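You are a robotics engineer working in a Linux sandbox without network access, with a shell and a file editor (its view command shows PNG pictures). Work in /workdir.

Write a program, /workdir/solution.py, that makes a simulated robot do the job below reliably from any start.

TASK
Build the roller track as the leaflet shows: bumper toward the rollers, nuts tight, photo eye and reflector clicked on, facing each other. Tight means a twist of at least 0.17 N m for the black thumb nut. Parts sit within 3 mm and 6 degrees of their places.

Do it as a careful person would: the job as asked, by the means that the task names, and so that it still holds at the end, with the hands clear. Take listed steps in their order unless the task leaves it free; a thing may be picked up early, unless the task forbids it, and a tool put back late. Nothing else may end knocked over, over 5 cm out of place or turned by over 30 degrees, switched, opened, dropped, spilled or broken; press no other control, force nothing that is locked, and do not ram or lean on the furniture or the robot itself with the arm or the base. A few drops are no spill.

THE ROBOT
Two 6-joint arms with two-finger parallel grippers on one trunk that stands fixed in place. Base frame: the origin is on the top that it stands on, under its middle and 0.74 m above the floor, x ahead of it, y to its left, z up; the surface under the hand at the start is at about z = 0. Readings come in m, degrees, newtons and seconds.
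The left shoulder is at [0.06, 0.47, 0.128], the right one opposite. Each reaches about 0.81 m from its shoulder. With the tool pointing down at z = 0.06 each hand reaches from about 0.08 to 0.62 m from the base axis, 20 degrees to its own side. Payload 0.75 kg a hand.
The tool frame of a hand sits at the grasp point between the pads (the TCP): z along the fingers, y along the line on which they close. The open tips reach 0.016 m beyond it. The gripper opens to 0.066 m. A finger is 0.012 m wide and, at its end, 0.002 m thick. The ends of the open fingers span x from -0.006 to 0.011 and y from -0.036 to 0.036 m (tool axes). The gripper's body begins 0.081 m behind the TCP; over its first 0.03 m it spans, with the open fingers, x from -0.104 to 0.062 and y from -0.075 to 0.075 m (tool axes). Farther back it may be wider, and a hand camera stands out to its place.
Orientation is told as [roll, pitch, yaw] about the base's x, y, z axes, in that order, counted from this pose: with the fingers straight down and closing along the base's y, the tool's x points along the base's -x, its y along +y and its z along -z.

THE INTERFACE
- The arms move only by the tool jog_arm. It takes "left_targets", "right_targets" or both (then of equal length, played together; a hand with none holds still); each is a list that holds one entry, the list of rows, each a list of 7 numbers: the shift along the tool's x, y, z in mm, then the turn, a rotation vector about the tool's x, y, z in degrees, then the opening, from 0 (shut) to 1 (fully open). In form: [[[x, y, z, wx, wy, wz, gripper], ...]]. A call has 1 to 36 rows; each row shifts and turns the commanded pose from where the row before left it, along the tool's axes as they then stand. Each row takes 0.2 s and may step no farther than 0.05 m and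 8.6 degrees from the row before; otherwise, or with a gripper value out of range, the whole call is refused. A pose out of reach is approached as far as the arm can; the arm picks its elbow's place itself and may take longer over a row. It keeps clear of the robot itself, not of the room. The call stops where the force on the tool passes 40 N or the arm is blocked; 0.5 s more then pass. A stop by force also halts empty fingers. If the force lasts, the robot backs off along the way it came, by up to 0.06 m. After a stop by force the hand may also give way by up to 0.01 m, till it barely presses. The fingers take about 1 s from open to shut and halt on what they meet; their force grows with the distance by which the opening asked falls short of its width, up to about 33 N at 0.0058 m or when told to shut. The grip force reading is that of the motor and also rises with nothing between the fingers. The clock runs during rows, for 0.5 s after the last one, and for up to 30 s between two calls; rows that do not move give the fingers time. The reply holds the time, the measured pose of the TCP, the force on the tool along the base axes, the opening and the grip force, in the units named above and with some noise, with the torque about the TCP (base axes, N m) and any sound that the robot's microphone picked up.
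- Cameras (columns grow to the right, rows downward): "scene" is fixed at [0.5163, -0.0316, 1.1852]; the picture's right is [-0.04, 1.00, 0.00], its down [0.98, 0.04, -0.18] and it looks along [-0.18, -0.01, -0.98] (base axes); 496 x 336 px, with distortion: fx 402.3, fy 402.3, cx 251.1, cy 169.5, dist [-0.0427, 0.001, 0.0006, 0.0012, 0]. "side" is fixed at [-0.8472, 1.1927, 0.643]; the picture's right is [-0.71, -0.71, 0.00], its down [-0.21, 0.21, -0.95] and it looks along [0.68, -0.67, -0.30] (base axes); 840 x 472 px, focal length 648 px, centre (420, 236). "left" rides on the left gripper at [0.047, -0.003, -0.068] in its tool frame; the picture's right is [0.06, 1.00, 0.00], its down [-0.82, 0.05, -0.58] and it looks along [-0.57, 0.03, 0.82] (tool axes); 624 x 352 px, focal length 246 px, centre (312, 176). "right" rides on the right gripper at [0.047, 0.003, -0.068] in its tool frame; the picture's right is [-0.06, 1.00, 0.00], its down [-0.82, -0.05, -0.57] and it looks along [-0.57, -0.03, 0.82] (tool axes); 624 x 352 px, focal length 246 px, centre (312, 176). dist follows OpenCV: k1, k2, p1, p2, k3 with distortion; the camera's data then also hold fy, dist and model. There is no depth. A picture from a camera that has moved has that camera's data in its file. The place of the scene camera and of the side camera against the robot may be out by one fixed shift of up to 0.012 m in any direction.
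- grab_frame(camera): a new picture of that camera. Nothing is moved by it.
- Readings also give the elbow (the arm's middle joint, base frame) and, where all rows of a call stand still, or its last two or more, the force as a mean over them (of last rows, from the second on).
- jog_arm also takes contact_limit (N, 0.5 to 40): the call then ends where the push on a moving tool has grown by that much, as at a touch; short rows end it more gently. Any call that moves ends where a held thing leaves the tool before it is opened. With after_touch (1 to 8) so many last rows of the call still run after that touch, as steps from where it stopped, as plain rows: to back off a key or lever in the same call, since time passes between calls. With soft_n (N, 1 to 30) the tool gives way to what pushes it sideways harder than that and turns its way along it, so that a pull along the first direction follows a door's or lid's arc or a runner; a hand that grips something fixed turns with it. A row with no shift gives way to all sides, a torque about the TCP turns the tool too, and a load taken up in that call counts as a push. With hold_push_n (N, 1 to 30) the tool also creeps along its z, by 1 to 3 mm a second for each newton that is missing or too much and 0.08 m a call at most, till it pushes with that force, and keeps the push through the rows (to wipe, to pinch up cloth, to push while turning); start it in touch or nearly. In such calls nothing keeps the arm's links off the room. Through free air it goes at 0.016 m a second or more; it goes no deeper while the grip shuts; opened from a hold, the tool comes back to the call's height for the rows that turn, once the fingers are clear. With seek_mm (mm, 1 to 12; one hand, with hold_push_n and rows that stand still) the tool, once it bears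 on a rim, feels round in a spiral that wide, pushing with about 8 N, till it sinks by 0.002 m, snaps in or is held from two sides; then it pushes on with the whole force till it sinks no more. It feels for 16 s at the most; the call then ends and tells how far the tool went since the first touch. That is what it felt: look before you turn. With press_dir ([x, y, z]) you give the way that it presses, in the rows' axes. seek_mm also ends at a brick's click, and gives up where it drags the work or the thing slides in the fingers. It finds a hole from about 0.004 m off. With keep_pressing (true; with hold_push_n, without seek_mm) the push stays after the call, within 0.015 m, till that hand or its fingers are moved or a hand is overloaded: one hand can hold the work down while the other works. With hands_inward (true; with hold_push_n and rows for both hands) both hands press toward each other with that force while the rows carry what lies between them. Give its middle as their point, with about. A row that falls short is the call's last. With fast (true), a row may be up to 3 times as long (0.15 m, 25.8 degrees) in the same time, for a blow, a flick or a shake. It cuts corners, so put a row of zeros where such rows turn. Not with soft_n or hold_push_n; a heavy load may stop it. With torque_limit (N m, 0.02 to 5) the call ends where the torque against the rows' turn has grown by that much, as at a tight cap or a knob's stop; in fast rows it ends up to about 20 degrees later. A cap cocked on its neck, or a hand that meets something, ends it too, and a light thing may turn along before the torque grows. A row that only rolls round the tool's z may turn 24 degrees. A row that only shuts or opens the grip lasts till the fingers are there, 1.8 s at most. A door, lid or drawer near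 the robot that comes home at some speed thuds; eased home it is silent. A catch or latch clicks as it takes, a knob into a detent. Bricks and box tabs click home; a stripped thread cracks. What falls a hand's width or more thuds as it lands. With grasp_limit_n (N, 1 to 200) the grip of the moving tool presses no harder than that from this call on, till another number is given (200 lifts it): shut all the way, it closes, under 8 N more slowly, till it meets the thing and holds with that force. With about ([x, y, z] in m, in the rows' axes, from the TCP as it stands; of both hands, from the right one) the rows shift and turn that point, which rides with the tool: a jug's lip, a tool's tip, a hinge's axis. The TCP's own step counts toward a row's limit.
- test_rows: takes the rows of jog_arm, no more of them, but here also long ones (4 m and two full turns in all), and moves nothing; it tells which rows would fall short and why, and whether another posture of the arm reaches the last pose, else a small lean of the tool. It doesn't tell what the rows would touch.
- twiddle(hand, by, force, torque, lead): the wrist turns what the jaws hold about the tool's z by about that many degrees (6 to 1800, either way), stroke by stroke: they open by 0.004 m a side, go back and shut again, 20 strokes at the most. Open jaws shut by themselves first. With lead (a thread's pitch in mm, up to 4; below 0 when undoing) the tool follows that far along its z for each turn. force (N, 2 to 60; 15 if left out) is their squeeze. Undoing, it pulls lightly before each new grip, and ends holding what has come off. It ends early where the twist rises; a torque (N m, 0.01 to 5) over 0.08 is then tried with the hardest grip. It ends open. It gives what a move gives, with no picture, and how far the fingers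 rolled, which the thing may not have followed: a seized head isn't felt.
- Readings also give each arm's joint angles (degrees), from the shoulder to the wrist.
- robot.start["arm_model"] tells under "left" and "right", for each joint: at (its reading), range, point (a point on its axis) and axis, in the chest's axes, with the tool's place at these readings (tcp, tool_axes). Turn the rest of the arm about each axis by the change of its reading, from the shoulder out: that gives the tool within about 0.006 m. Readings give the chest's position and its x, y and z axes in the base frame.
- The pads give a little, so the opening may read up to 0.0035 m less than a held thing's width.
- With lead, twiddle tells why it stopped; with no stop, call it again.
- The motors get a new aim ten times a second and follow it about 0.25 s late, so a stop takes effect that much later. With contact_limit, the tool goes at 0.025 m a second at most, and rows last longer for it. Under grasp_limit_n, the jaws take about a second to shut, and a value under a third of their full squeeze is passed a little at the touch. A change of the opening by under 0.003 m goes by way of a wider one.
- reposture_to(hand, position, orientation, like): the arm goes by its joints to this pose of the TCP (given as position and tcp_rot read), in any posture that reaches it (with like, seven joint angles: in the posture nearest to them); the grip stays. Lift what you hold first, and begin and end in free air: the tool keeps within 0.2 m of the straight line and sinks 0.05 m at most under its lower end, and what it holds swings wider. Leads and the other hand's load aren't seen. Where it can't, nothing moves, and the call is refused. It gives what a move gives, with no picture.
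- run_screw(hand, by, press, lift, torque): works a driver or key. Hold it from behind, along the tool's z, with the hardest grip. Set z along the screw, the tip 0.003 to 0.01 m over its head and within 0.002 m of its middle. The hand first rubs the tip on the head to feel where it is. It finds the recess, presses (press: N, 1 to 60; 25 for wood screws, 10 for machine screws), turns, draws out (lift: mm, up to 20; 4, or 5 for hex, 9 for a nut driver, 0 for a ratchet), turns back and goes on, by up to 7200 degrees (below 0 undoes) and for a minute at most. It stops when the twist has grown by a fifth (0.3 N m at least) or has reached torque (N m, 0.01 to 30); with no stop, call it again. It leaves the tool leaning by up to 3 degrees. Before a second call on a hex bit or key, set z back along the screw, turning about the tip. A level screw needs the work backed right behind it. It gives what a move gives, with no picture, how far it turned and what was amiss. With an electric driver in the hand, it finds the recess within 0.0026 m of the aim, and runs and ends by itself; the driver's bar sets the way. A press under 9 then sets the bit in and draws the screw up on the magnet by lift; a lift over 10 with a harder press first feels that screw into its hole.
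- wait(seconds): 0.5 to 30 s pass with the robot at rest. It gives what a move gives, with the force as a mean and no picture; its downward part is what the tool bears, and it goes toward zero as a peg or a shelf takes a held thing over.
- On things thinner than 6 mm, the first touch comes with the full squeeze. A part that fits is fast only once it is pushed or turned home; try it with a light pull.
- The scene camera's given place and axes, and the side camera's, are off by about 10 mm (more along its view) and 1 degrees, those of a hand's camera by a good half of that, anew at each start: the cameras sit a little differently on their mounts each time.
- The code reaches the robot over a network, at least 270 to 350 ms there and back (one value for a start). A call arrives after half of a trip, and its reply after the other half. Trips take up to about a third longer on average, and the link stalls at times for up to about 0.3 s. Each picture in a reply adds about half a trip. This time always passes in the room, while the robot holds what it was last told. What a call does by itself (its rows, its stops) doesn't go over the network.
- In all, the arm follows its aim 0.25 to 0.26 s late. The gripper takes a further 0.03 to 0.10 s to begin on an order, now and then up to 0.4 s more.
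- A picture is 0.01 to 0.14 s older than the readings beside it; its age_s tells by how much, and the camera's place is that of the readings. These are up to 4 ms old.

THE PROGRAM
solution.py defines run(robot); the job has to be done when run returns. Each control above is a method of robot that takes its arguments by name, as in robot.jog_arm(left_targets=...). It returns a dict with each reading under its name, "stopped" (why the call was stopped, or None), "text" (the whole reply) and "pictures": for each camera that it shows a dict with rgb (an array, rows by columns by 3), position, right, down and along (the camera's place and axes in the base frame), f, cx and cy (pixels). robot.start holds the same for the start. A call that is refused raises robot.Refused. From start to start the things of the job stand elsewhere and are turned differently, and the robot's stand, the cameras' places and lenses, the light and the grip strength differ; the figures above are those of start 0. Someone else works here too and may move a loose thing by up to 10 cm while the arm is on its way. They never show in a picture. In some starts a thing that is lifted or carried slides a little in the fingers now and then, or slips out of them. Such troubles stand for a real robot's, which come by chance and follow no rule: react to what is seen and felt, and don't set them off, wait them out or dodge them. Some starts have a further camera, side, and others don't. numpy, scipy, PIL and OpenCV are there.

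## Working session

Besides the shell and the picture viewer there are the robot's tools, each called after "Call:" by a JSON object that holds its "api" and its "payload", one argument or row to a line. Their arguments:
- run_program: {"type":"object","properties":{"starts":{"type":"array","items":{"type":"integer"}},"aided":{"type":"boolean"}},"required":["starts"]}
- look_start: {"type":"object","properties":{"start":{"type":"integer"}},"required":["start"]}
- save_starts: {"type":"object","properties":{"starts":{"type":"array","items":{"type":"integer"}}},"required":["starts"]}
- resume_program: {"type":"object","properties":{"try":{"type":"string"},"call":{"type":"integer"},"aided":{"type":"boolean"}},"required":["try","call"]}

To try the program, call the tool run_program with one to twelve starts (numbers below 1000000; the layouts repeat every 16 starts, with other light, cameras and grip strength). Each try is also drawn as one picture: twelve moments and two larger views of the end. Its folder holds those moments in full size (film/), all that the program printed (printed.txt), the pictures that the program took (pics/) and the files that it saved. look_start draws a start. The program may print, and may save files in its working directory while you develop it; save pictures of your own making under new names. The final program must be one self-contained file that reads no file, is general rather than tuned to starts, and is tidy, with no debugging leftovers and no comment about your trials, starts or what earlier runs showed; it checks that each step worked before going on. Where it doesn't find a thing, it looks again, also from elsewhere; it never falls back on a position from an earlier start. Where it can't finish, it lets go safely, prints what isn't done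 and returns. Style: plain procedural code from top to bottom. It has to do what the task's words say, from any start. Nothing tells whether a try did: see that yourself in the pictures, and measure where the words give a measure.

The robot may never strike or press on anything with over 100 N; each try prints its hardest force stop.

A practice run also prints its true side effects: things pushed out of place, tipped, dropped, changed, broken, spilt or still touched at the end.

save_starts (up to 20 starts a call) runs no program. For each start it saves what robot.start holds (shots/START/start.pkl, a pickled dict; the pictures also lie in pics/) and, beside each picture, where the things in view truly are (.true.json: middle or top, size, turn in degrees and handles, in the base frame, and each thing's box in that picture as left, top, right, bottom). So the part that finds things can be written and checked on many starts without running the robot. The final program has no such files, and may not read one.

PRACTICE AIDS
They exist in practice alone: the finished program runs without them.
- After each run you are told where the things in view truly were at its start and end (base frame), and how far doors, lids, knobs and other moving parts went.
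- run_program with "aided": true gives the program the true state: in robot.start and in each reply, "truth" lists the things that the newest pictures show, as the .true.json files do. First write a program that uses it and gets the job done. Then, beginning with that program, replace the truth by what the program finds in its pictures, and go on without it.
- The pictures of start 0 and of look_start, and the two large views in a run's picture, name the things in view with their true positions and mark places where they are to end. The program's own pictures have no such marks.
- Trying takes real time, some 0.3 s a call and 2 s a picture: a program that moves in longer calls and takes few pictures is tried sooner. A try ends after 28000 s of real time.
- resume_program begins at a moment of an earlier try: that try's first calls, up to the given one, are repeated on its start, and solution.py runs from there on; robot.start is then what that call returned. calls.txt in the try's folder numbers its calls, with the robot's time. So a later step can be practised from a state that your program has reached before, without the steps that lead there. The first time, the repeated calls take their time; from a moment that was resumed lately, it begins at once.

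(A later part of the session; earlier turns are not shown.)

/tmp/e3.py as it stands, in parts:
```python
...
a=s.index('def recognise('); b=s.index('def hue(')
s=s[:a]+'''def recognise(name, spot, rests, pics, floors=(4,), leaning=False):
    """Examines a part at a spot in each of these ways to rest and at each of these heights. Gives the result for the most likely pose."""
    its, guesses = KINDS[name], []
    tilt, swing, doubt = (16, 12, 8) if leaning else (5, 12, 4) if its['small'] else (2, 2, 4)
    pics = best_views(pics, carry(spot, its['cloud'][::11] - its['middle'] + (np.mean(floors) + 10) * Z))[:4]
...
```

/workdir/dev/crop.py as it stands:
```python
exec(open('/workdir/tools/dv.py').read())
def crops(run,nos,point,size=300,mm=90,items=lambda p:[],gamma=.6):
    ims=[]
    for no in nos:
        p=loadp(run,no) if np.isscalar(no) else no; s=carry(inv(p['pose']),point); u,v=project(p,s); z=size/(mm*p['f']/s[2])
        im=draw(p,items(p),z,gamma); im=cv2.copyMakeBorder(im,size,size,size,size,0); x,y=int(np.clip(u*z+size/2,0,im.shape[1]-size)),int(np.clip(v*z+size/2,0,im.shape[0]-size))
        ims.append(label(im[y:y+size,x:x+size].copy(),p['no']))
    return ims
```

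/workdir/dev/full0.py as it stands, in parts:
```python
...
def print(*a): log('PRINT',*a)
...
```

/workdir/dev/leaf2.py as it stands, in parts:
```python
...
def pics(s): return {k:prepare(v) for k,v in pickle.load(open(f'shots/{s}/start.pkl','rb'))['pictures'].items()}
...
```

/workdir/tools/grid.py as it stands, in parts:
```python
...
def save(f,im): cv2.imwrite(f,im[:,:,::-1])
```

View /workdir/runs/027_start145/film.png

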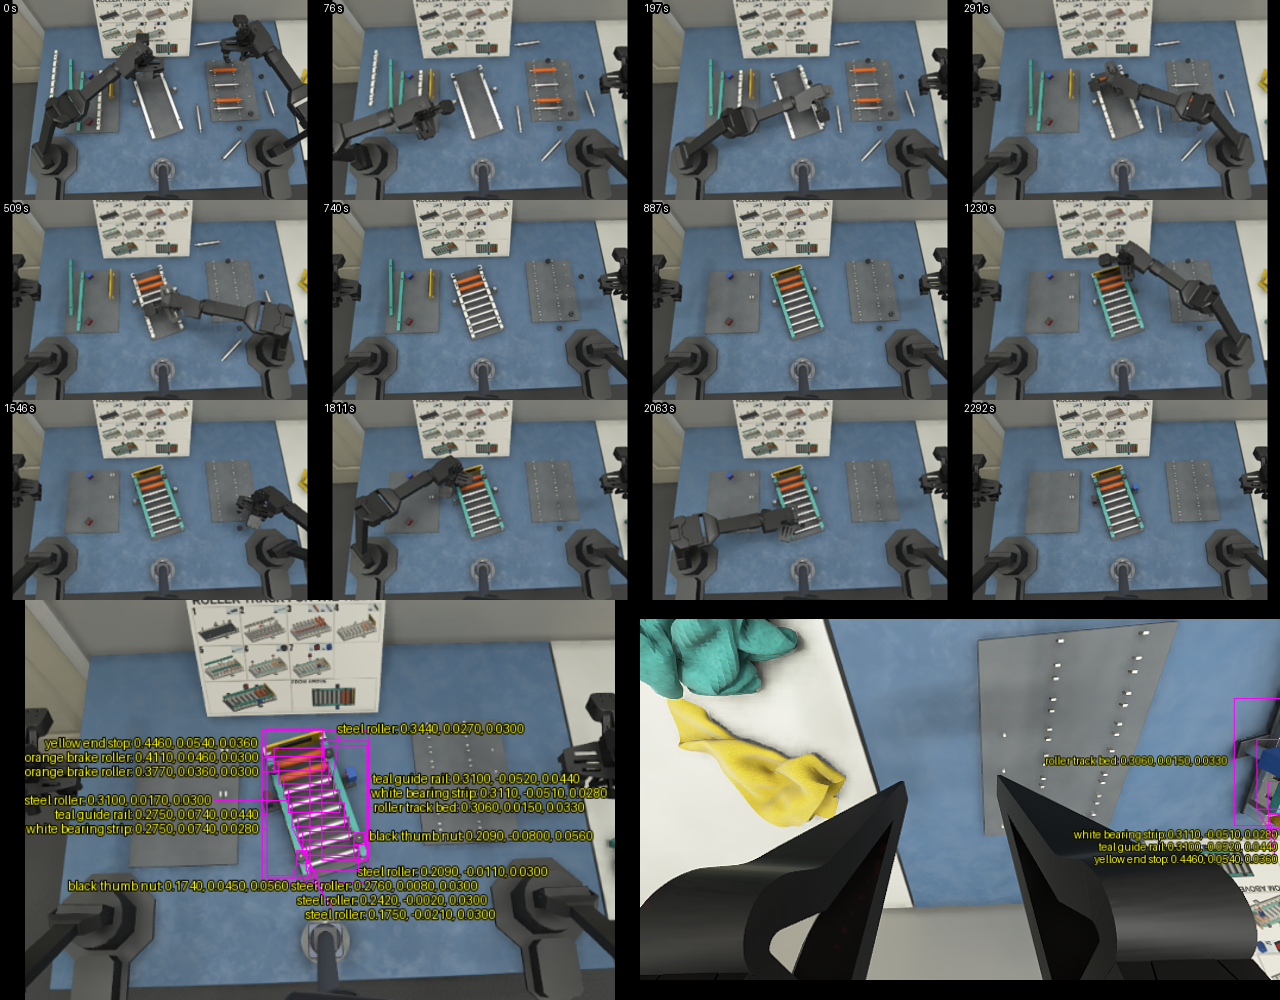

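View /workdir/runs/027_start146/film.png

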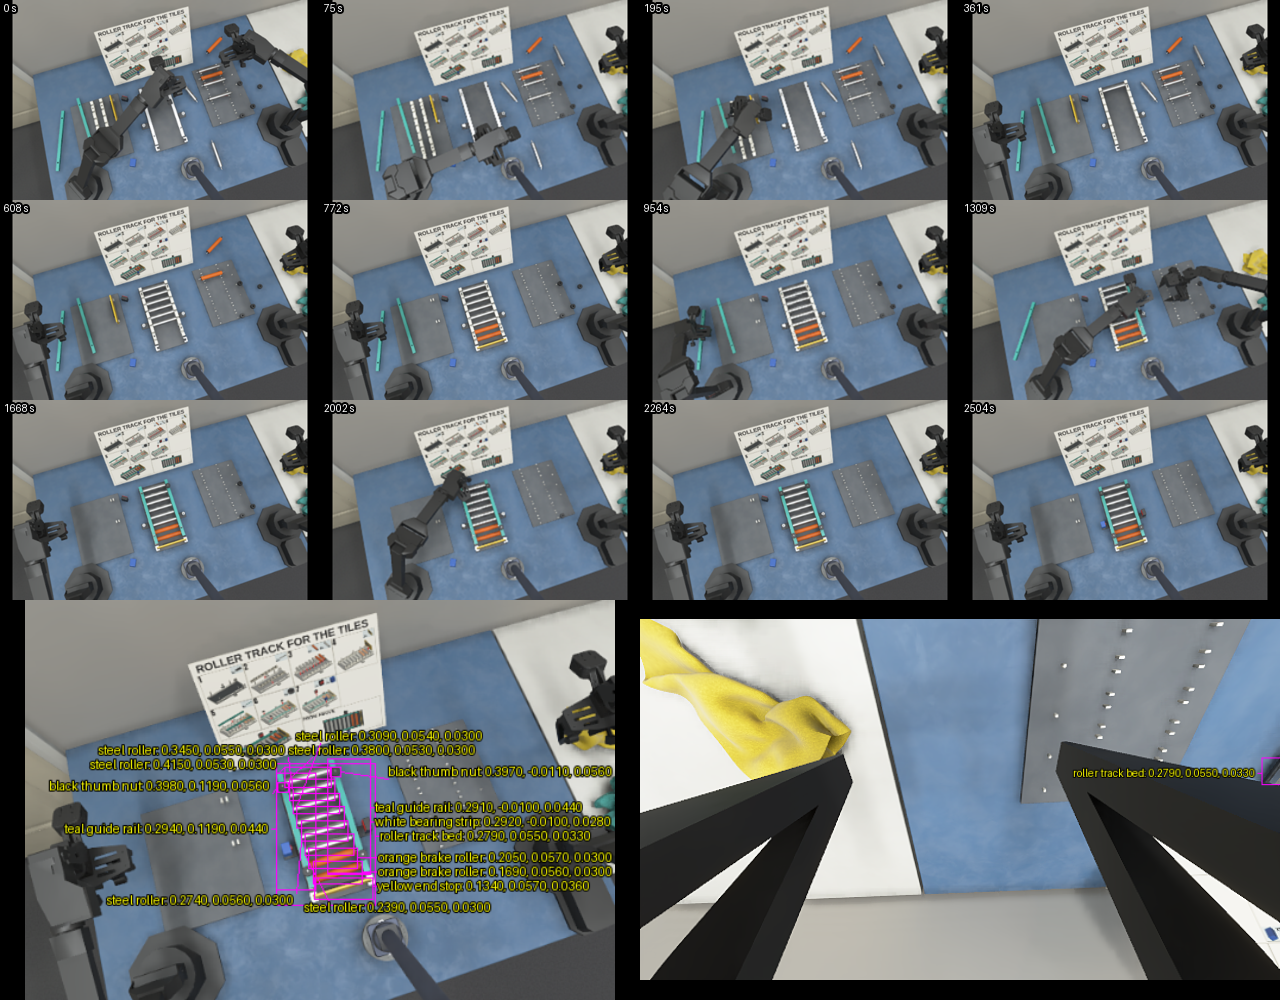

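```bash
cd /workdir; cat > tools/pics.py <<'EOF'
# pics.py RUN first last cols [scale] -> v/a.png : the pictures that a try took between two numbers
import sys, glob, os
from PIL import Image, ImageDraw
d = glob.glob('/workdir/runs/' + sys.argv[1])[0]; a, b, c = map(int, sys.argv[2:5]); s = float(sys.argv[5]) if len(sys.argv) > 5 else 0.6
ps = sorted((p for p in glob.glob(d + '/pics/*.png') if a <= int(os.path.basename(p).split('_')[0]) <= b), key=lambda p: int(os.path.basename(p).split('_')[0]))
w, h = int(624 * s), int(352 * s)
S = Image.new('RGB', (w * c, h * ((len(ps) + c - 1) // c)))
for i, p in enumerate(ps):
    t = Image.open(p).convert('RGB').resize((w, h), Image.LANCZOS); ImageDraw.Draw(t).text((4, 4), os.path.basename(p), fill=(255, 255, 0)); S.paste(t, (w * (i % c), h * (i // c)))
S.save('/workdir/v/a.png'); print(len(ps), S.size)
EOF
python tools/pics.py 027_start145 730 839 5
```

```text
30 (1870, 1266)
```

View /workdir/v/a.png

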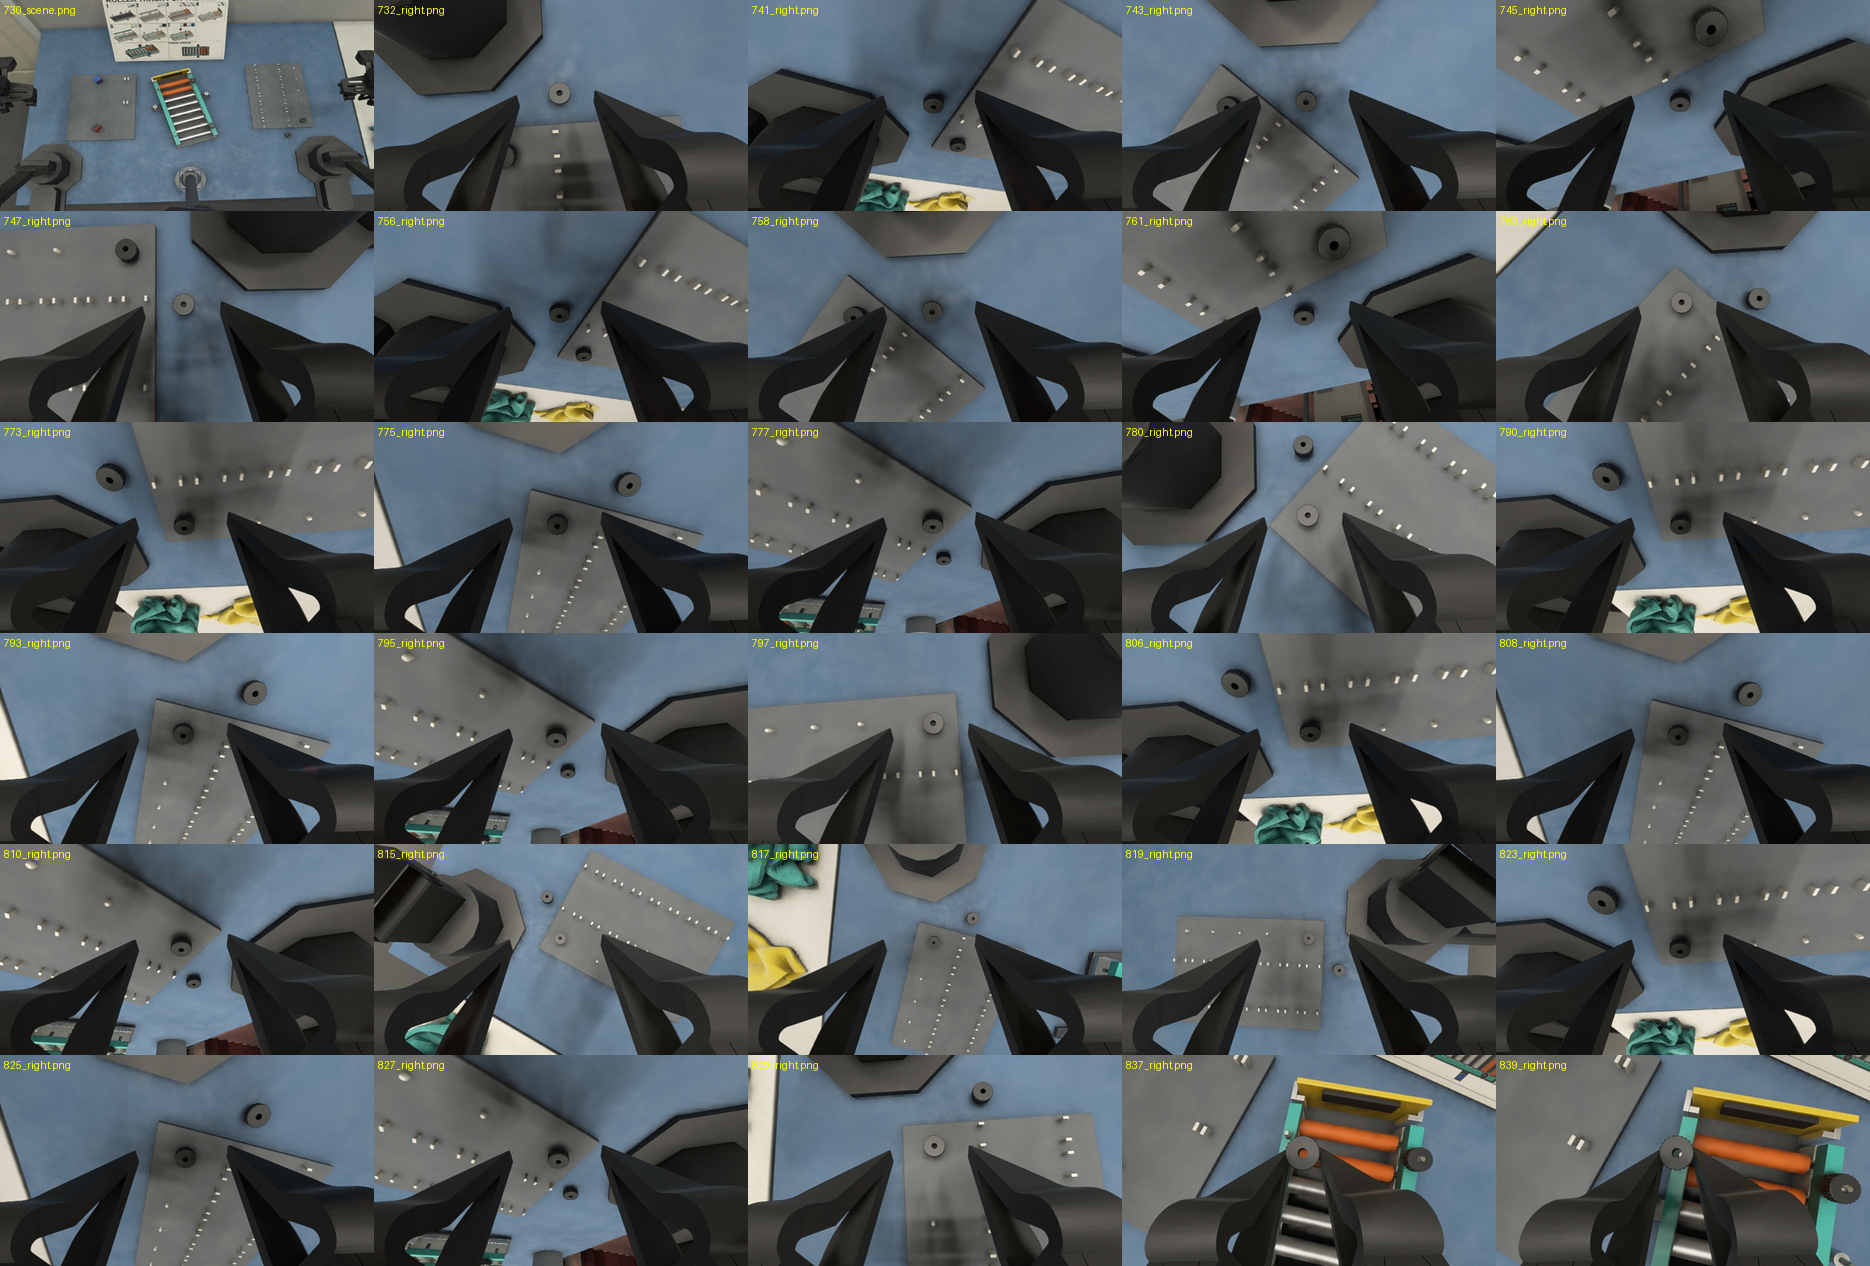

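```bash
cd /workdir; cat src/e_plan.py
```

```text
# ---------------------------------------------------------------- the parts, and how to hold them

def grips(points, closings, approach, turns, depth, width, fee=0.0, end=0):
    """Tool poses in a part's frame, each with the width held and a cost. The fingertips reach depth beyond the point.

    It costs more if one of the part's ends, at x = +-end, is out of the camera's view.
    """
    out = []
    for point in points:
        for closing in closings:
            for turn in turns:
                along = carry(spin(closing, turn), approach(closing))
                T = frame(np.cross(closing, along), along, point) @ pose((-3.2, 0, depth - 16))
                blind = carry(inv(T), np.outer((-end, end), X))[:, 0].max() > 40
                out.append((T, width, fee + 0.6 * (min(abs(turn), 90) / 45) ** 2 + (point[0] / 60) ** 2 + 1.5 * (end > 0 and blind)))
    return out


def kind(shape, count, handles, twins, rims, span, faint, margin):
    """Twins are the turns that leave a part as it was. It has to clear rims, at x = +-span, at these heights above its place.

    A picture shows the part if more than the share faint of its outline is found. An unlikely pose has to do better by the margin.
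    """
    points = cloud(shape)
    poses, widths, fees = (np.array(column) for column in zip(*handles))
    return dict(shape=shape, count=count, cloud=points, middle=(points.min(0) + points.max(0)) / 2, size=np.ptp(points, axis=0), twins=np.array(twins),
                grips=poses, widths=widths, fees=fees, rims=rims, keys=np.outer((-span, span), X), small=span == 0, faint=faint, margin=margin)


def bar_grips(height, depth, thickness):
    stations, leans = (0, -35, 35, -70, 70), np.arange(-45, 46, 7.5)
    return (grips([(x, 0, height) for x in stations], (Y, -Y), lambda closing: -Z, leans, depth, 14)
            + grips([(x, 0, thickness - height) for x in stations], (Y, -Y), lambda closing: Z, leans, depth, 14)
            + grips([(x, 0, thickness / 2) for x in stations], (Z, -Z), lambda closing: Y, leans, 2.5, thickness)
            + grips([(x, 0, thickness / 2) for x in stations], (Z, -Z), lambda closing: -Y, leans, 2.5, thickness))


def head_grips(across, along):
    leans = range(-180, 180, 10)
    return (grips([(0, 0, 21)], (Y, -Y), lambda closing: -Z, leans, 4, across)
            + grips([(0, 0, 21)], (X, -X), lambda closing: -Z, leans, 4, along, 0.5))


ROUND = range(0, 360, 15)
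HALF_TURN = [np.eye(4), spin(Z, 180)]
RADII = [carry(spin(X, a), Y) for a in ROUND]
ROLLER_GRIPS = (grips([(x, 0, 0) for x in (0, -20, 20, -28, 28)], RADII, lambda closing: np.cross(X, closing), range(-45, 46, 15), 4.5, 20, end=55)
                + grips([(x, 0, 0) for x in (0, -20, 20)], RADII, lambda closing: np.cross(X, closing), (0,), 1.8, 20, 2.5, 55))
STOP_GRIPS = (grips([(x, 3, 41) for x in (0, -18, 18, -32, 32)], (Y, -Y), lambda closing: -Z, np.arange(-45, 46, 7.5), 6, 12)
              + grips([(x, 0, 26) for x in (0, -25, 25, -50, 50)], (Z, -Z), lambda closing: -Y, range(-30, 31, 15), 1.5, 52)
              + grips([(x, 0, 26) for x in (0, -25, 25, -50, 50)], (Z, -Z), lambda closing: Y, range(-30, 31, 15), 1.5, 52))
SIDES = [carry(spin(Z, a), Y) for a in ROUND]
NUT_GRIPS = (grips([(0, 0, 8.5)], SIDES, lambda closing: -Z, range(-110, 111, 10), 4.5, 23.2)
             + grips([(0, 0, 6.5)], SIDES, lambda closing: Z, range(-60, 61, 10), 2, 23.2))
ROLLER_TWINS = [flip @ spin(X, a) for flip in HALF_TURN for a in ROUND]
KINDS = {
    'strip': kind(STRIP, 2, bar_grips(11, 6, 20), HALF_TURN, [48], 105, 0.45, 0.04),
    'steel roller': kind(ROLLER, 6, ROLLER_GRIPS, ROLLER_TWINS, [17, 11], 65, 0.3, 0.06),
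    'orange roller': kind(ROLLER, 2, ROLLER_GRIPS, ROLLER_TWINS, [17, 11], 65, 0.3, 0.06),
    'end stop': kind(STOP, 1, STOP_GRIPS, [np.eye(4)], [33], 68, 0.33, 0.12),
    'rail': kind(RAIL, 2, bar_grips(8, 4.5, 12), HALF_TURN, [28], 105, 0.36, 0.04),
    'nut': kind(NUT, 4, NUT_GRIPS, [spin(Z, a) for a in ROUND], [16], 0, 0.3, 0.12),
    'photo eye': kind(EYE, 1, head_grips(25.4, 24), [np.eye(4)], [9], 0, 0.33, 0.08),
    'reflector': kind(REFLECTOR, 1, head_grips(29.2, 17), [np.eye(4)], [9], 0, 0.3, 0.08)}
CLICKING = ('photo eye', 'reflector')
BED_CLOUD = cloud(BED)


def where(thing):
    """The pose of a thing, which is kept in the frame of what bears it: a hand, the bed or the table."""
    base = tool(thing['on']) if thing['on'] in HANDS else world['bed'] if thing['on'] == 'bed' else np.eye(4)
    return base @ thing['pose']


def hand_over(thing, bearer):
    T = where(thing)
    thing.update(on=bearer, pose=np.eye(4))
    thing['pose'] = inv(where(thing)) @ T


def middle(thing):
    return carry(where(thing), KINDS[thing['kind']]['middle'])


def fixtures():
    """Points on what stands tall: the leaflet, the wall behind it, the camera's pole and the feet of the arms."""
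    rod = moved(cylinder(0, 0, 24, 0, 450), pose(90 * Z, -15 * Y))
    feet = [cylinder(x, y, radius, 0, top) for x, y, _ in SHOULDER.values() for radius, top in ((105, 15), (65, 130))]
    wall = moved(join(LEAFLET, block((172, 173), (-750, 750), (0, 480)), block((20, 170), (-150, 150), (0, 20))), world['leaflet'])
    return np.vstack([cloud(join(rod, cylinder(0, 0, 50, 0, 50), cylinder(0, 0, 38, 50, 105), *feet), 8), cloud(wall, 12)])


def obstacles(but=None):
    things = [carry(where(t), KINDS[t['kind']]['cloud']) for t in world['things'] if t is not but and t['on'] not in HANDS]
    return np.vstack([world['fixtures'], carry(world['bed'], BED_CLOUD), *things, *([but['near']] if but else [])])


@functools.cache
def gripper(width, opening):
    """The solids of a hand whose fingers move between the width and the opening."""
    swept = zip(fingers(width)['solids'], fingers(opening)['solids'])
    return join(BODY, *(solid(np.vstack([a[0], b[0]])) for a, b in swept))['solids']


def clearance(T, solids, points, floor=0.0):
    """How far the solids, at T, stay from the points and from the floor, up to 20 mm."""
    least, local = 20.0, carry(inv(T), points)
    for corners, planes in solids:
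        near = local[(local[:, 2] > corners[:, 2].min() - 20) & (local[:, 2] < corners[:, 2].max() + 20)]
        near = near[((near > corners.min(0) - 20) & (near < corners.max(0) + 20)).all(1)]
        least = min(least, 2 * (carry(T, corners)[:, 2].min() - floor), (near @ planes[:, :3].T + planes[:, 3]).max(1).min(initial=20))
    return least


def crowding(T, width, points, floor):
    """The cost of standing at T with the fingers around something this wide, and of leaving from there. Also the best opening."""
    far = norm(points - carry(T, -70 * Z))
    points, tall = points[far < 210], points[(far < 260) & (points[:, 2] > 70)]
    room = min(clearance(away, BODY['solids'], tall, -99) for away in (shifted(T @ pose(-35 * Z), 15 * Z), shifted(T, 55 * Z)))
    best = (-np.inf, width)
    for gap in (8, 5, 3.5, 2):
        if gap > best[0]:
            best = max(best, (min(gap, clearance(T, gripper(width, width + 2 * gap), points, floor)), width + 2 * gap))
    return (np.inf if best[0] < -3 else (max(0, 6 - best[0]) / 3) ** 2 + max(0, 10 - room) / 2), best[1]


def effort(hand, T, rise):
    """The cost of working at T and this far above it, for one pose or many. It counts a steep view as best."""
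    slant = np.degrees(np.arccos(-T[..., 2, :3] @ MOUNT[hand][:3, 2]))
    lean = np.degrees(np.arccos(np.clip(-T[..., 2, 2], -1, 1)))
    cost = np.maximum(strain(hand, T), strain(hand, shifted(T, rise * Z))) * 2 + (np.maximum(0, slant - 50) / 15) ** 2
    return np.where(lean > 56, np.inf, cost + 0.3 * (lean / 45) ** 2)


def plan_place(hand, thing, grip, width, goal, points, bound=np.inf):
    """The best of the twin poses at a goal for a thing in this grip: its cost, the thing's pose and the opening."""
    twins = goal @ KINDS[thing['kind']]['twins']
    costs, best = effort(hand, twins @ grip, KINDS[thing['kind']]['rims'][0] + 10), (bound, None, None)
    for k in np.argsort(costs)[:12]:
        if costs[k] < best[0]:
            cost, opening = crowding(twins[k] @ grip, width, points, 0)
            best = min(best, (costs[k] + cost, twins[k], opening), key=lambda way: way[0])
    return best


def likeness(poses, T):
    """How like a grip that failed each of these is."""
    near = np.exp(-(norm(poses[:, :3, 3] - T[:3, 3]) / 30) ** 2)
    return near * (poses[:, :3, 1] @ T[:3, 1]) ** 8 * (1 + (poses[:, :3, 0] @ T[:3, 0]).clip(0, 1) ** 8)


def takings(thing, hand):
    """The cost of each grip on a thing as it lies, without regard to what is around it. A held thing has only the one."""
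    its = KINDS[thing['kind']]
    if thing['on'] in HANDS:
        return np.where((np.arange(len(its['fees'])) == thing['k']) & (hand == thing['on']), 0, np.inf)
    poses = where(thing) @ its['grips']
    return its['fees'] + effort(hand, poses, 45) + sum(3 * likeness(poses, T) for T in world['bad_grips'])


def puttings(thing, hand, goal):
    its = KINDS[thing['kind']]
    return effort(hand, (goal @ its['twins'])[:, None] @ its['grips'], its['rims'][0] + 10).min(0)


def hold(thing, hand, k, points):
    """One grip on a thing, with what it costs to get the fingers there."""
    its, T = KINDS[thing['kind']], where(thing)
    cost, opening = crowding(T @ its['grips'][k], its['widths'][k], points, carry(T, its['cloud'])[:, 2].min())
    return dict(cost=cost, thing=thing, hand=hand, k=k, grip=its['grips'][k], width=its['widths'][k], opening=opening)


def plan_move(thing, goal, bound=25.0):
    """The best hand and grip for taking a thing straight to a goal, or None."""
    points, ways, best = obstacles(thing), [], None
    for hand in HANDS:
        taking = takings(thing, hand)
        ways += [(cost, taking[k], hand, k) for k, cost in enumerate(taking + puttings(thing, hand, goal))]
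    for least, taking, hand, k in sorted(ways)[:150]:
        if least < bound - 0.05:
            way = hold(thing, hand, k, points)
            if least + way['cost'] < bound:
                putting, end, _ = plan_place(hand, thing, way['grip'], way['width'], goal, points, bound - taking - way['cost'])
                if end is not None:
                    bound = taking + way['cost'] + putting
                    best = dict(way, cost=bound)
    return best


@functools.cache
def gripper_cloud(width):
    return cloud(dict(solids=gripper(width, width + 20)), 7)


def plan_meeting(its, left, right):
    """The cost, and a part's pose in the air, for holding it in these two grips at once."""
    a, b = its['grips'][[left, right]]
    room = clearance(inv(a) @ b, gripper(its['widths'][right], its['widths'][right] + 20), gripper_cloud(its['widths'][left]), -np.inf)
    between = frame(carry(a, -100 * Z) - carry(b, -100 * Z), -a[:3, 2] - b[:3, 2], (a[:3, 3] + b[:3, 3]) / 2)
    spots = np.array([pose((290, 0, 170), yaw * Z) for yaw in (90, 60, 120, 30, 150)]) @ inv(between)
    costs = 2 * strain('left', spots @ a) + 2 * strain('right', spots @ b) + 0.1 * np.arange(5)
    return (np.inf if room < 10 else costs.min() + (20 - room) / 5), spots[costs.argmin()]


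def plan_handover(thing, goal, bound=25.0):
    """The best way to a goal with a change of hands in the air, or None."""
    its, points, best = KINDS[thing['kind']], obstacles(thing), None
    tips, bodies = its['grips'][:, :3, 3], (its['grips'] @ [0, 0, -100, 1])[:, :3]
    apart = (norm(tips[:, None] - tips) > 30) & (norm(bodies[:, None] - bodies) > 135) & (its['grips'][:, :3, 2] @ its['grips'][:, :3, 2].T > -0.5)
    for giver, taker in (HANDS, HANDS[::-1]):
        taking, putting = takings(thing, giver), its['fees'] + puttings(thing, taker, goal)
        first = functools.cache(lambda k: hold(thing, giver, k, points))
        last = functools.cache(lambda k: plan_place(taker, thing, its['grips'][k], its['widths'][k], goal, points)[0] + its['fees'][k])
        least = np.where(apart, taking[:, None] + putting, np.inf)
        for a, b in zip(*np.unravel_index(np.argsort(least, None)[:2000], least.shape)):
            if least[a, b] < bound and taking[a] + first(a)['cost'] + last(b) < bound:
                cost, spot = plan_meeting(its, *((a, b) if giver == 'left' else (b, a)))
                cost += taking[a] + first(a)['cost'] + last(b)
                if cost < bound:
                    bound, best = cost, dict(first(a), cost=cost, meeting=spot, then=dict(hold(thing, taker, b, points), opening=its['widths'][b] + 20))
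    return best


def free_spots(thing, rests, margin=25):
    """Poses on the bare table, with this much room around them, in which a thing rests in one of these ways."""
    its, points = KINDS[thing['kind']], obstacles(thing)
    room = 2 * cv2.distanceTransform((world['bare'] & ~covered(points[points[:, 2] < 150])).astype(np.uint8), cv2.DIST_L2, 3)
    grid = np.dstack([*np.mgrid[100:500:30, -420:421:30], np.zeros((14, 29))]).reshape(-1, 3)
    grid = grid[np.argsort(np.maximum(*(norm(grid - SHOULDER[hand]) for hand in HANDS)))]
    spots = []
    for rest in (spin(Z, a) @ face for a in range(0, 360, 30) for face in rests):
        T = rest @ pose(-its['middle'])
        T = shifted(T, -carry(T, its['cloud'])[:, 2].min() * Z)
        rooms = room[cells(grid[:, None] + carry(T, its['cloud'][::7]))].min(1)
        spots += [shifted(T, point) for point in grid[rooms > margin][:12]]
    return spots


def plan_relay(thing, goal, bound=25.0):
    """The best way to a goal for a thing that is put down on the way and taken anew, or None."""
    its, points, ranked, best = KINDS[thing['kind']], obstacles(thing), [], None
    taking = np.array([[cost + (cost < bound and hold(thing, hand, k, points)['cost']) for k, cost in enumerate(takings(thing, hand))] for hand in HANDS])
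    putting = np.array([its['fees'] + puttings(thing, hand, goal) for hand in HANDS])
    for spot in free_spots(thing, FACES + [spin(Y, -90)] * its['small']):
        there = np.array([effort(hand, spot @ its['grips'], 45) for hand in HANDS])
        fee = 1 + 3 * (spot[2, 2] < 0.9)
        ranked.append((fee + (taking + there).min() + (there + putting).min(), fee, spot))
    for least, fee, spot in sorted(ranked, key=lambda way: way[0])[:25]:
        first = least < bound - 0.3 and plan_move(thing, spot, bound - fee)
        last = first and plan_move(dict(thing, on='table', pose=spot), goal, bound - fee - first['cost'])
        if last:
            bound = fee + first['cost'] + last['cost']
            best = dict(first, cost=bound, spot=spot)
    return best


def plan(things, goal):
    """The best way of getting one of the things to a goal: straight, from hand to hand, or by way of the table. Else None."""
    best = dict(cost=25.0)
    for planner, fee in ((plan_move, 0), (plan_handover, 2), (plan_relay, 3)):
        for thing in things:
            if best['cost'] > 2 * fee and not (planner is plan_handover and KINDS[thing['kind']]['small']):
                way = planner(thing, goal, best['cost'] - fee)
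                best = dict(way, cost=way['cost'] + fee) if way else best
    return best if 'thing' in best else None


def places():
    """What the leaflet puts where, step by step, in the bed's frame."""
    return [[('strip', pose((0, y, 18.1))) for y in (-65, 65)],
            [('orange roller' if k > 5 else 'steel roller', pose((35 * (k - 3.5), 0, 30.1), 90 * Z)) for k in range(8)],
            [('end stop', pose((161.9, 0, 9.4), 90 * Z))],
            [('rail', pose((0, y, 38.1))) for y in (-65, 65)],
            [('nut', pose((x, y, 50.1))) for x in (-105, 105) for y in (-65, 65)],
            [('photo eye', pose((42, -97, 36.7), 90 * Z)), ('reflector', pose((42, 97, 36.7), -90 * Z))]]
```

```bash
cd /workdir; python - <<'EOF'
from PIL import Image, ImageDraw
items=[('027_start145','732_right',310,155),('027_start145','747_right',306,156),('027_start145','763_right',310,152),('027_start145','797_right',309,150),('027_start145','829_right',310,152),('027_start145','837_right',300,163),('027_start145','743_right',306,170),('027_start145','761_right',352,54)]
S=Image.new('RGB',(4*480,2*480))
for i,(r,n,u,v) in enumerate(items):
    im=Image.open(f'runs/{r}/pics/{n}.png').convert('RGB').crop((u-34,v-34,u+34,v+34)).resize((480,480),Image.BICUBIC)
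    ImageDraw.Draw(im).text((4,4),n,fill=(255,255,0)); S.paste(im,(480*(i%4),480*(i//4)))
S.save('v/a.png')
EOF
cat tools/dv.py; cat dev/nutfit.py | head -60; cat dev/nutcases.py | head -60
```

```text
import os; os.environ['OPENBLAS_NUM_THREADS']='1'
import glob,pickle,sys,time,json
import numpy as np, cv2
np.set_printoptions(precision=2,suppress=True,linewidth=170)
for _f in sorted(glob.glob('/workdir/src/*.py')): exec(compile(open(_f).read(),_f,'exec'))
def draw(pic,items,s=2,gamma=0.7,others=()):
    im=cv2.resize((255*(pic['rgb']/255.)**gamma).astype(np.uint8),None,fx=s,fy=s,interpolation=cv2.INTER_CUBIC)
    for it in items:
        shape,T=it[:2]; col=it[2] if len(it)>2 else (255,0,0)
        f=outline(pic,shape,T,others)
        if len(f)==0: continue
        for p in project(pic,carry(inv(pic['pose'])@T,f[:,:3])):
            cv2.circle(im,tuple(int(v) for v in ((p+.5)*s-.5)*16),int(8*max(1,s/2)),col,-1,cv2.LINE_AA,4)
    return im
def label(im,t): cv2.putText(im,str(t),(4,14),0,0.5,(255,255,0),1); return im
def sheet(f,ims,c):
    h=max(i.shape[0] for i in ims); w=max(i.shape[1] for i in ims)
    W=np.zeros((h*((len(ims)+c-1)//c),w*c,3),np.uint8)
    for k,i in enumerate(ims): W[k//c*h:k//c*h+i.shape[0],k%c*w:k%c*w+i.shape[1]]=i
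    cv2.imwrite(f,W[:,:,::-1])
MOUNT0={h:frame(np.array([s*.0600,.9982,0]),np.array([-.574,s*.0345,.818]),[47,-s*3,-68]) for h,s in(('left',1),('right',-1))}
def rpy(a): return Rotation.from_euler('xyz',a,degrees=True).as_matrix()@np.diag([-1.,1,-1])
def stpose(st,h):
    T=np.eye(4); T[:3,:3]=rpy(st[h+'_tcp_rot']); T[:3,3]=np.array(st[h+'_position'])*1000; return T
def load(f):
    L=pickle.load(open(f,'rb')); P=[]; M={}
    for l in L:
        p=prepare(l['pic']); p.update(cam=l['cam'],tag=l['tag'],st=l['st'],truth=l.get('truth')); P.append(p)
        h=l['cam']
        if h in MOUNT0:
            p['opening']=l['st'][h+'_opening']*1000
            if h not in M:
                p['pose']=MOUNT0[h]
                b=max((track(p,finger_edges(p['opening']),pose((0,0,z)),np.diag([4,3,3,.4,.4,.4])) for z in(-10,-5,0,5,10)),key=lambda f:f['match'])
                M[h]=inv(b['pose'])@MOUNT0[h]; print(h,'mount',unstep(b['pose']),b['match'])
            p['mount']=M[h]; p['tool']=p['read']@inv(MOUNT0[h]); p['pose']=p['tool']@M[h]
            p['fingers']=moved(fingers(p['opening']),inv(M[h]))['solids']
    return P
def wspread(T,centre,mm,deg):
    "spread in shape frame for world-axis shifts and turns about centre"
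    R=T[:3,:3].T; c=carry(inv(T),centre); S=np.zeros((6,6)); S[:3,:3]=R*mm; S[3:,3:]=R*deg; S[:3,3:]=np.radians(np.cross(c,S[3:,3:].T)).T; return S
def shapefit(make,P0,pics,Ts,fixed=(),iters=4,reach=(3,2,2,1.5,1.5,1.5),others=None,sig=3):
    "joint fit of shape parameters and per-picture poses"
    p=dict(P0); K=[k for k in p if k not in fixed]; Ts=list(Ts)
    for it in range(iters):
        S=make(p); dS=[make(dict(p,**{k:p[k]+.002})) for k in K]
        H=np.zeros((len(K)+6*len(pics),)*2); g=np.zeros(len(H)); ms=[]
        for j,pic in enumerate(pics):
            f=outline(pic,S,Ts[j],others[j] if others else (),gap=1.5); px,n,mv=linearise(pic,Ts[j],f); way,cl=nearest_edges(pic,px,n,reach[it]); Jp=np.einsum('ni,nij->nj',n,mv)
            eye=carry(inv(Ts[j]),pic['pose'][:3,3])
            def allpts(S):
                o=[np.vstack(S['edges'])[:,:6]]
                for a,b,r in S['tubes']:
                    ax=unit(b-a); out=eye-a-ax*((eye-a)@ax); near=min(.9,r/norm(out))
                    for s in(-1,1):
                        rim=r*(near*unit(out)+s*np.sqrt(1-near**2)*np.cross(ax,unit(out))); o.append(edge(a+rim,b+rim,Z,Z)['edges'][0][:,:6])
                return np.vstack(o)
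            A=allpts(S); from scipy.spatial import cKDTree; idx=cKDTree(A).query(f)[1]
            J=np.zeros((len(f),len(H))); J[:,len(K)+6*j:][:,:6]=Jp
            for k,s in enumerate(dS):
                B=allpts(s)
                if len(B)==len(A): J[:,k]=((B-A)[idx,:3]*Jp[:,:3]).sum(1)/.002
            w=cl/(1+(way/(.4*reach[it]))**2)**2; H+=(J.T*w)@J; g+=(J.T*w)@way; ms.append(np.mean(cl*np.exp(-(way/.8)**2)))
        H[range(len(K)),range(len(K))]+=1/sig**2; H+=np.eye(len(H))*1e-3
        d=np.linalg.solve(H,g)
        for k,v in zip(K,d): p[k]+=v
        Ts=[T@step(v) for T,v in zip(Ts,d[len(K):].reshape(-1,6))]
    sd=np.sqrt(np.diag(np.linalg.inv(H)))
    print(' '.join(f'{k}={p[k]:.2f}({s:.2f})' for k,s in zip(K,sd)),np.array(ms))
    return p,Ts
def loadp(run,no):
    d=glob.glob('/workdir/runs/'+run+'*')[0]; r=pickle.load(open(f'{d}/p{int(no):03d}.pkl','rb')); p=prepare(r['raw']); p['no']=no; p['rec']=r
    if 'mount' in r: p.update(pose=r['pose'],hand=r['hand'],fingers=moved(fingers(r['opening']),inv(r['mount']))['solids'])
    return p
def ray(p,u,v): return p['pose'][:3,:3]@np.r_[(np.array([u,v])-p['centre'])/p['f'],1]
def ground(p,u,v,z=0): r=ray(p,u,v); o=p['pose'][:3,3]; return o+r*(z-o[2])/r[2]
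def tri(*obs):
    A=np.zeros((3,3)); b=np.zeros(3)
    for p,u,v in obs: r=unit(ray(p,u,v)); M=np.eye(3)-np.outer(r,r); A+=M; b+=M@p['pose'][:3,3]
    return np.linalg.solve(A,b)
def log(*a): pass
def settint(run):
    P=[loadp(run,k) for k in range(2,9) if glob.glob('/workdir/runs/'+run+f'*/p{k:03d}.pkl')]
    for h in HANDS: arms.setdefault(h,{})['table']=table_tint([p for p in P if p['hand']==h][-3:])
exec(open('/workdir/tools/dv.py').read())
def nut(rs,side,low):
    body=cylinder(0,0,side,4,13); body['edges']=[]
    return join(body,*(ring(0,0,13,r) for r in rs),ring(0,0,4,low,-1),ring(0,0,13,3.2,1,0),cylinder(0,0,8.7,0,4),ring(0,0,0,3.2,-1,0))
M=dict(old=NUT,r11=nut([11],11.8,11.5),r113=nut([11.3],11.8,11.5),two=nut([11,11.8],11.8,11.5),two2=nut([10.9,12],11.9,11.6))
for run in ('021_start54','021_start59','021_start66'):
    d='/workdir/runs/'+run; k=0
    for f in sorted(glob.glob(d+'/p[0-9]*.pkl')):
        r=pickle.load(open(f,'rb'))
        fs=[x for x in r['fits'] if x['name']=='NUT']
        if not fs or fs[-1]['match']<.3 : continue
        k+=1
        if run!='021_start54' and k%3: continue
        p=loadp(run,r['no']); T=p['pose']@fs[-1]['view']; c=carry(T,(0,0,13)); los=unit(c-p['pose'][:3,3]); out=[]
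        for name,S in M.items():
            sp=wspread(T,c,np.ones(3)*.7,np.ones(3)*2); sp[:3,:3]=T[:3,:3].T@np.c_[frame(X,los,0*Z)[:3,:3]*[.7,.7,6]]
            fit=hunt(p,S,T,sp); out.append(f"{name} {fit['match']:.2f} {carry(fit['pose'],(0,0,13))[2]-c[2]:+5.1f}")
        print(run[-2:],r['no'],f"open {r['opening']:.0f} z{T[2,3]:5.1f} toolz {carry(r['mount']@fs[-1]['view'],(0,0,13))[2]:5.1f}",' | '.join(out))
exec(open('/workdir/dev/crop.py').read())
import re
def picks(run,kind):
    "close-look pictures for each PLAN of this kind that led to a hold"
    d=f'/workdir/runs/{run}'; calls={}
    for f in sorted(glob.glob(d+'/p*.pkl')): r=pickle.load(open(f,'rb')); calls[r['call']]=r['no']
    out=[]; step=0; L=open(d+'/log.txt').read().split('\n')
    for i,l in enumerate(L):
        m=re.search(r'CHECKPOINT (\d+)',l)
        if m: step=int(m[1])
        m=re.search(r'PLAN '+kind+r' \w+ \S+ \w+ \w+ \[([^\]]*)\]',l)
        if m and ' hold ' in L[i+1]: out.append((step,calls[int(L[i+1][1:].split()[0])],np.array(m[1].split(),float)))
    return out
def state(run,step):
    a,w,k=pickle.load(open(f'/workdir/runs/{run}/ck_{step:02d}.pkl','rb')); world.update(w); arms.update(a); settint(run)
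if __name__=='__main__' and len(sys.argv)>1:
    C=[]
    for s in (80,81,82,83,84,85,86,92,93,95):
        run=f'022_start{s}'
        for kind in ('nut','steel roller','orange roller','end stop','strip','rail','photo eye','reflector'):
            C+=[(run,kind,*p) for p in picks(run,kind)]
    pickle.dump(C,open('/workdir/dev/picks022.pkl','wb')); print(len(C))
```

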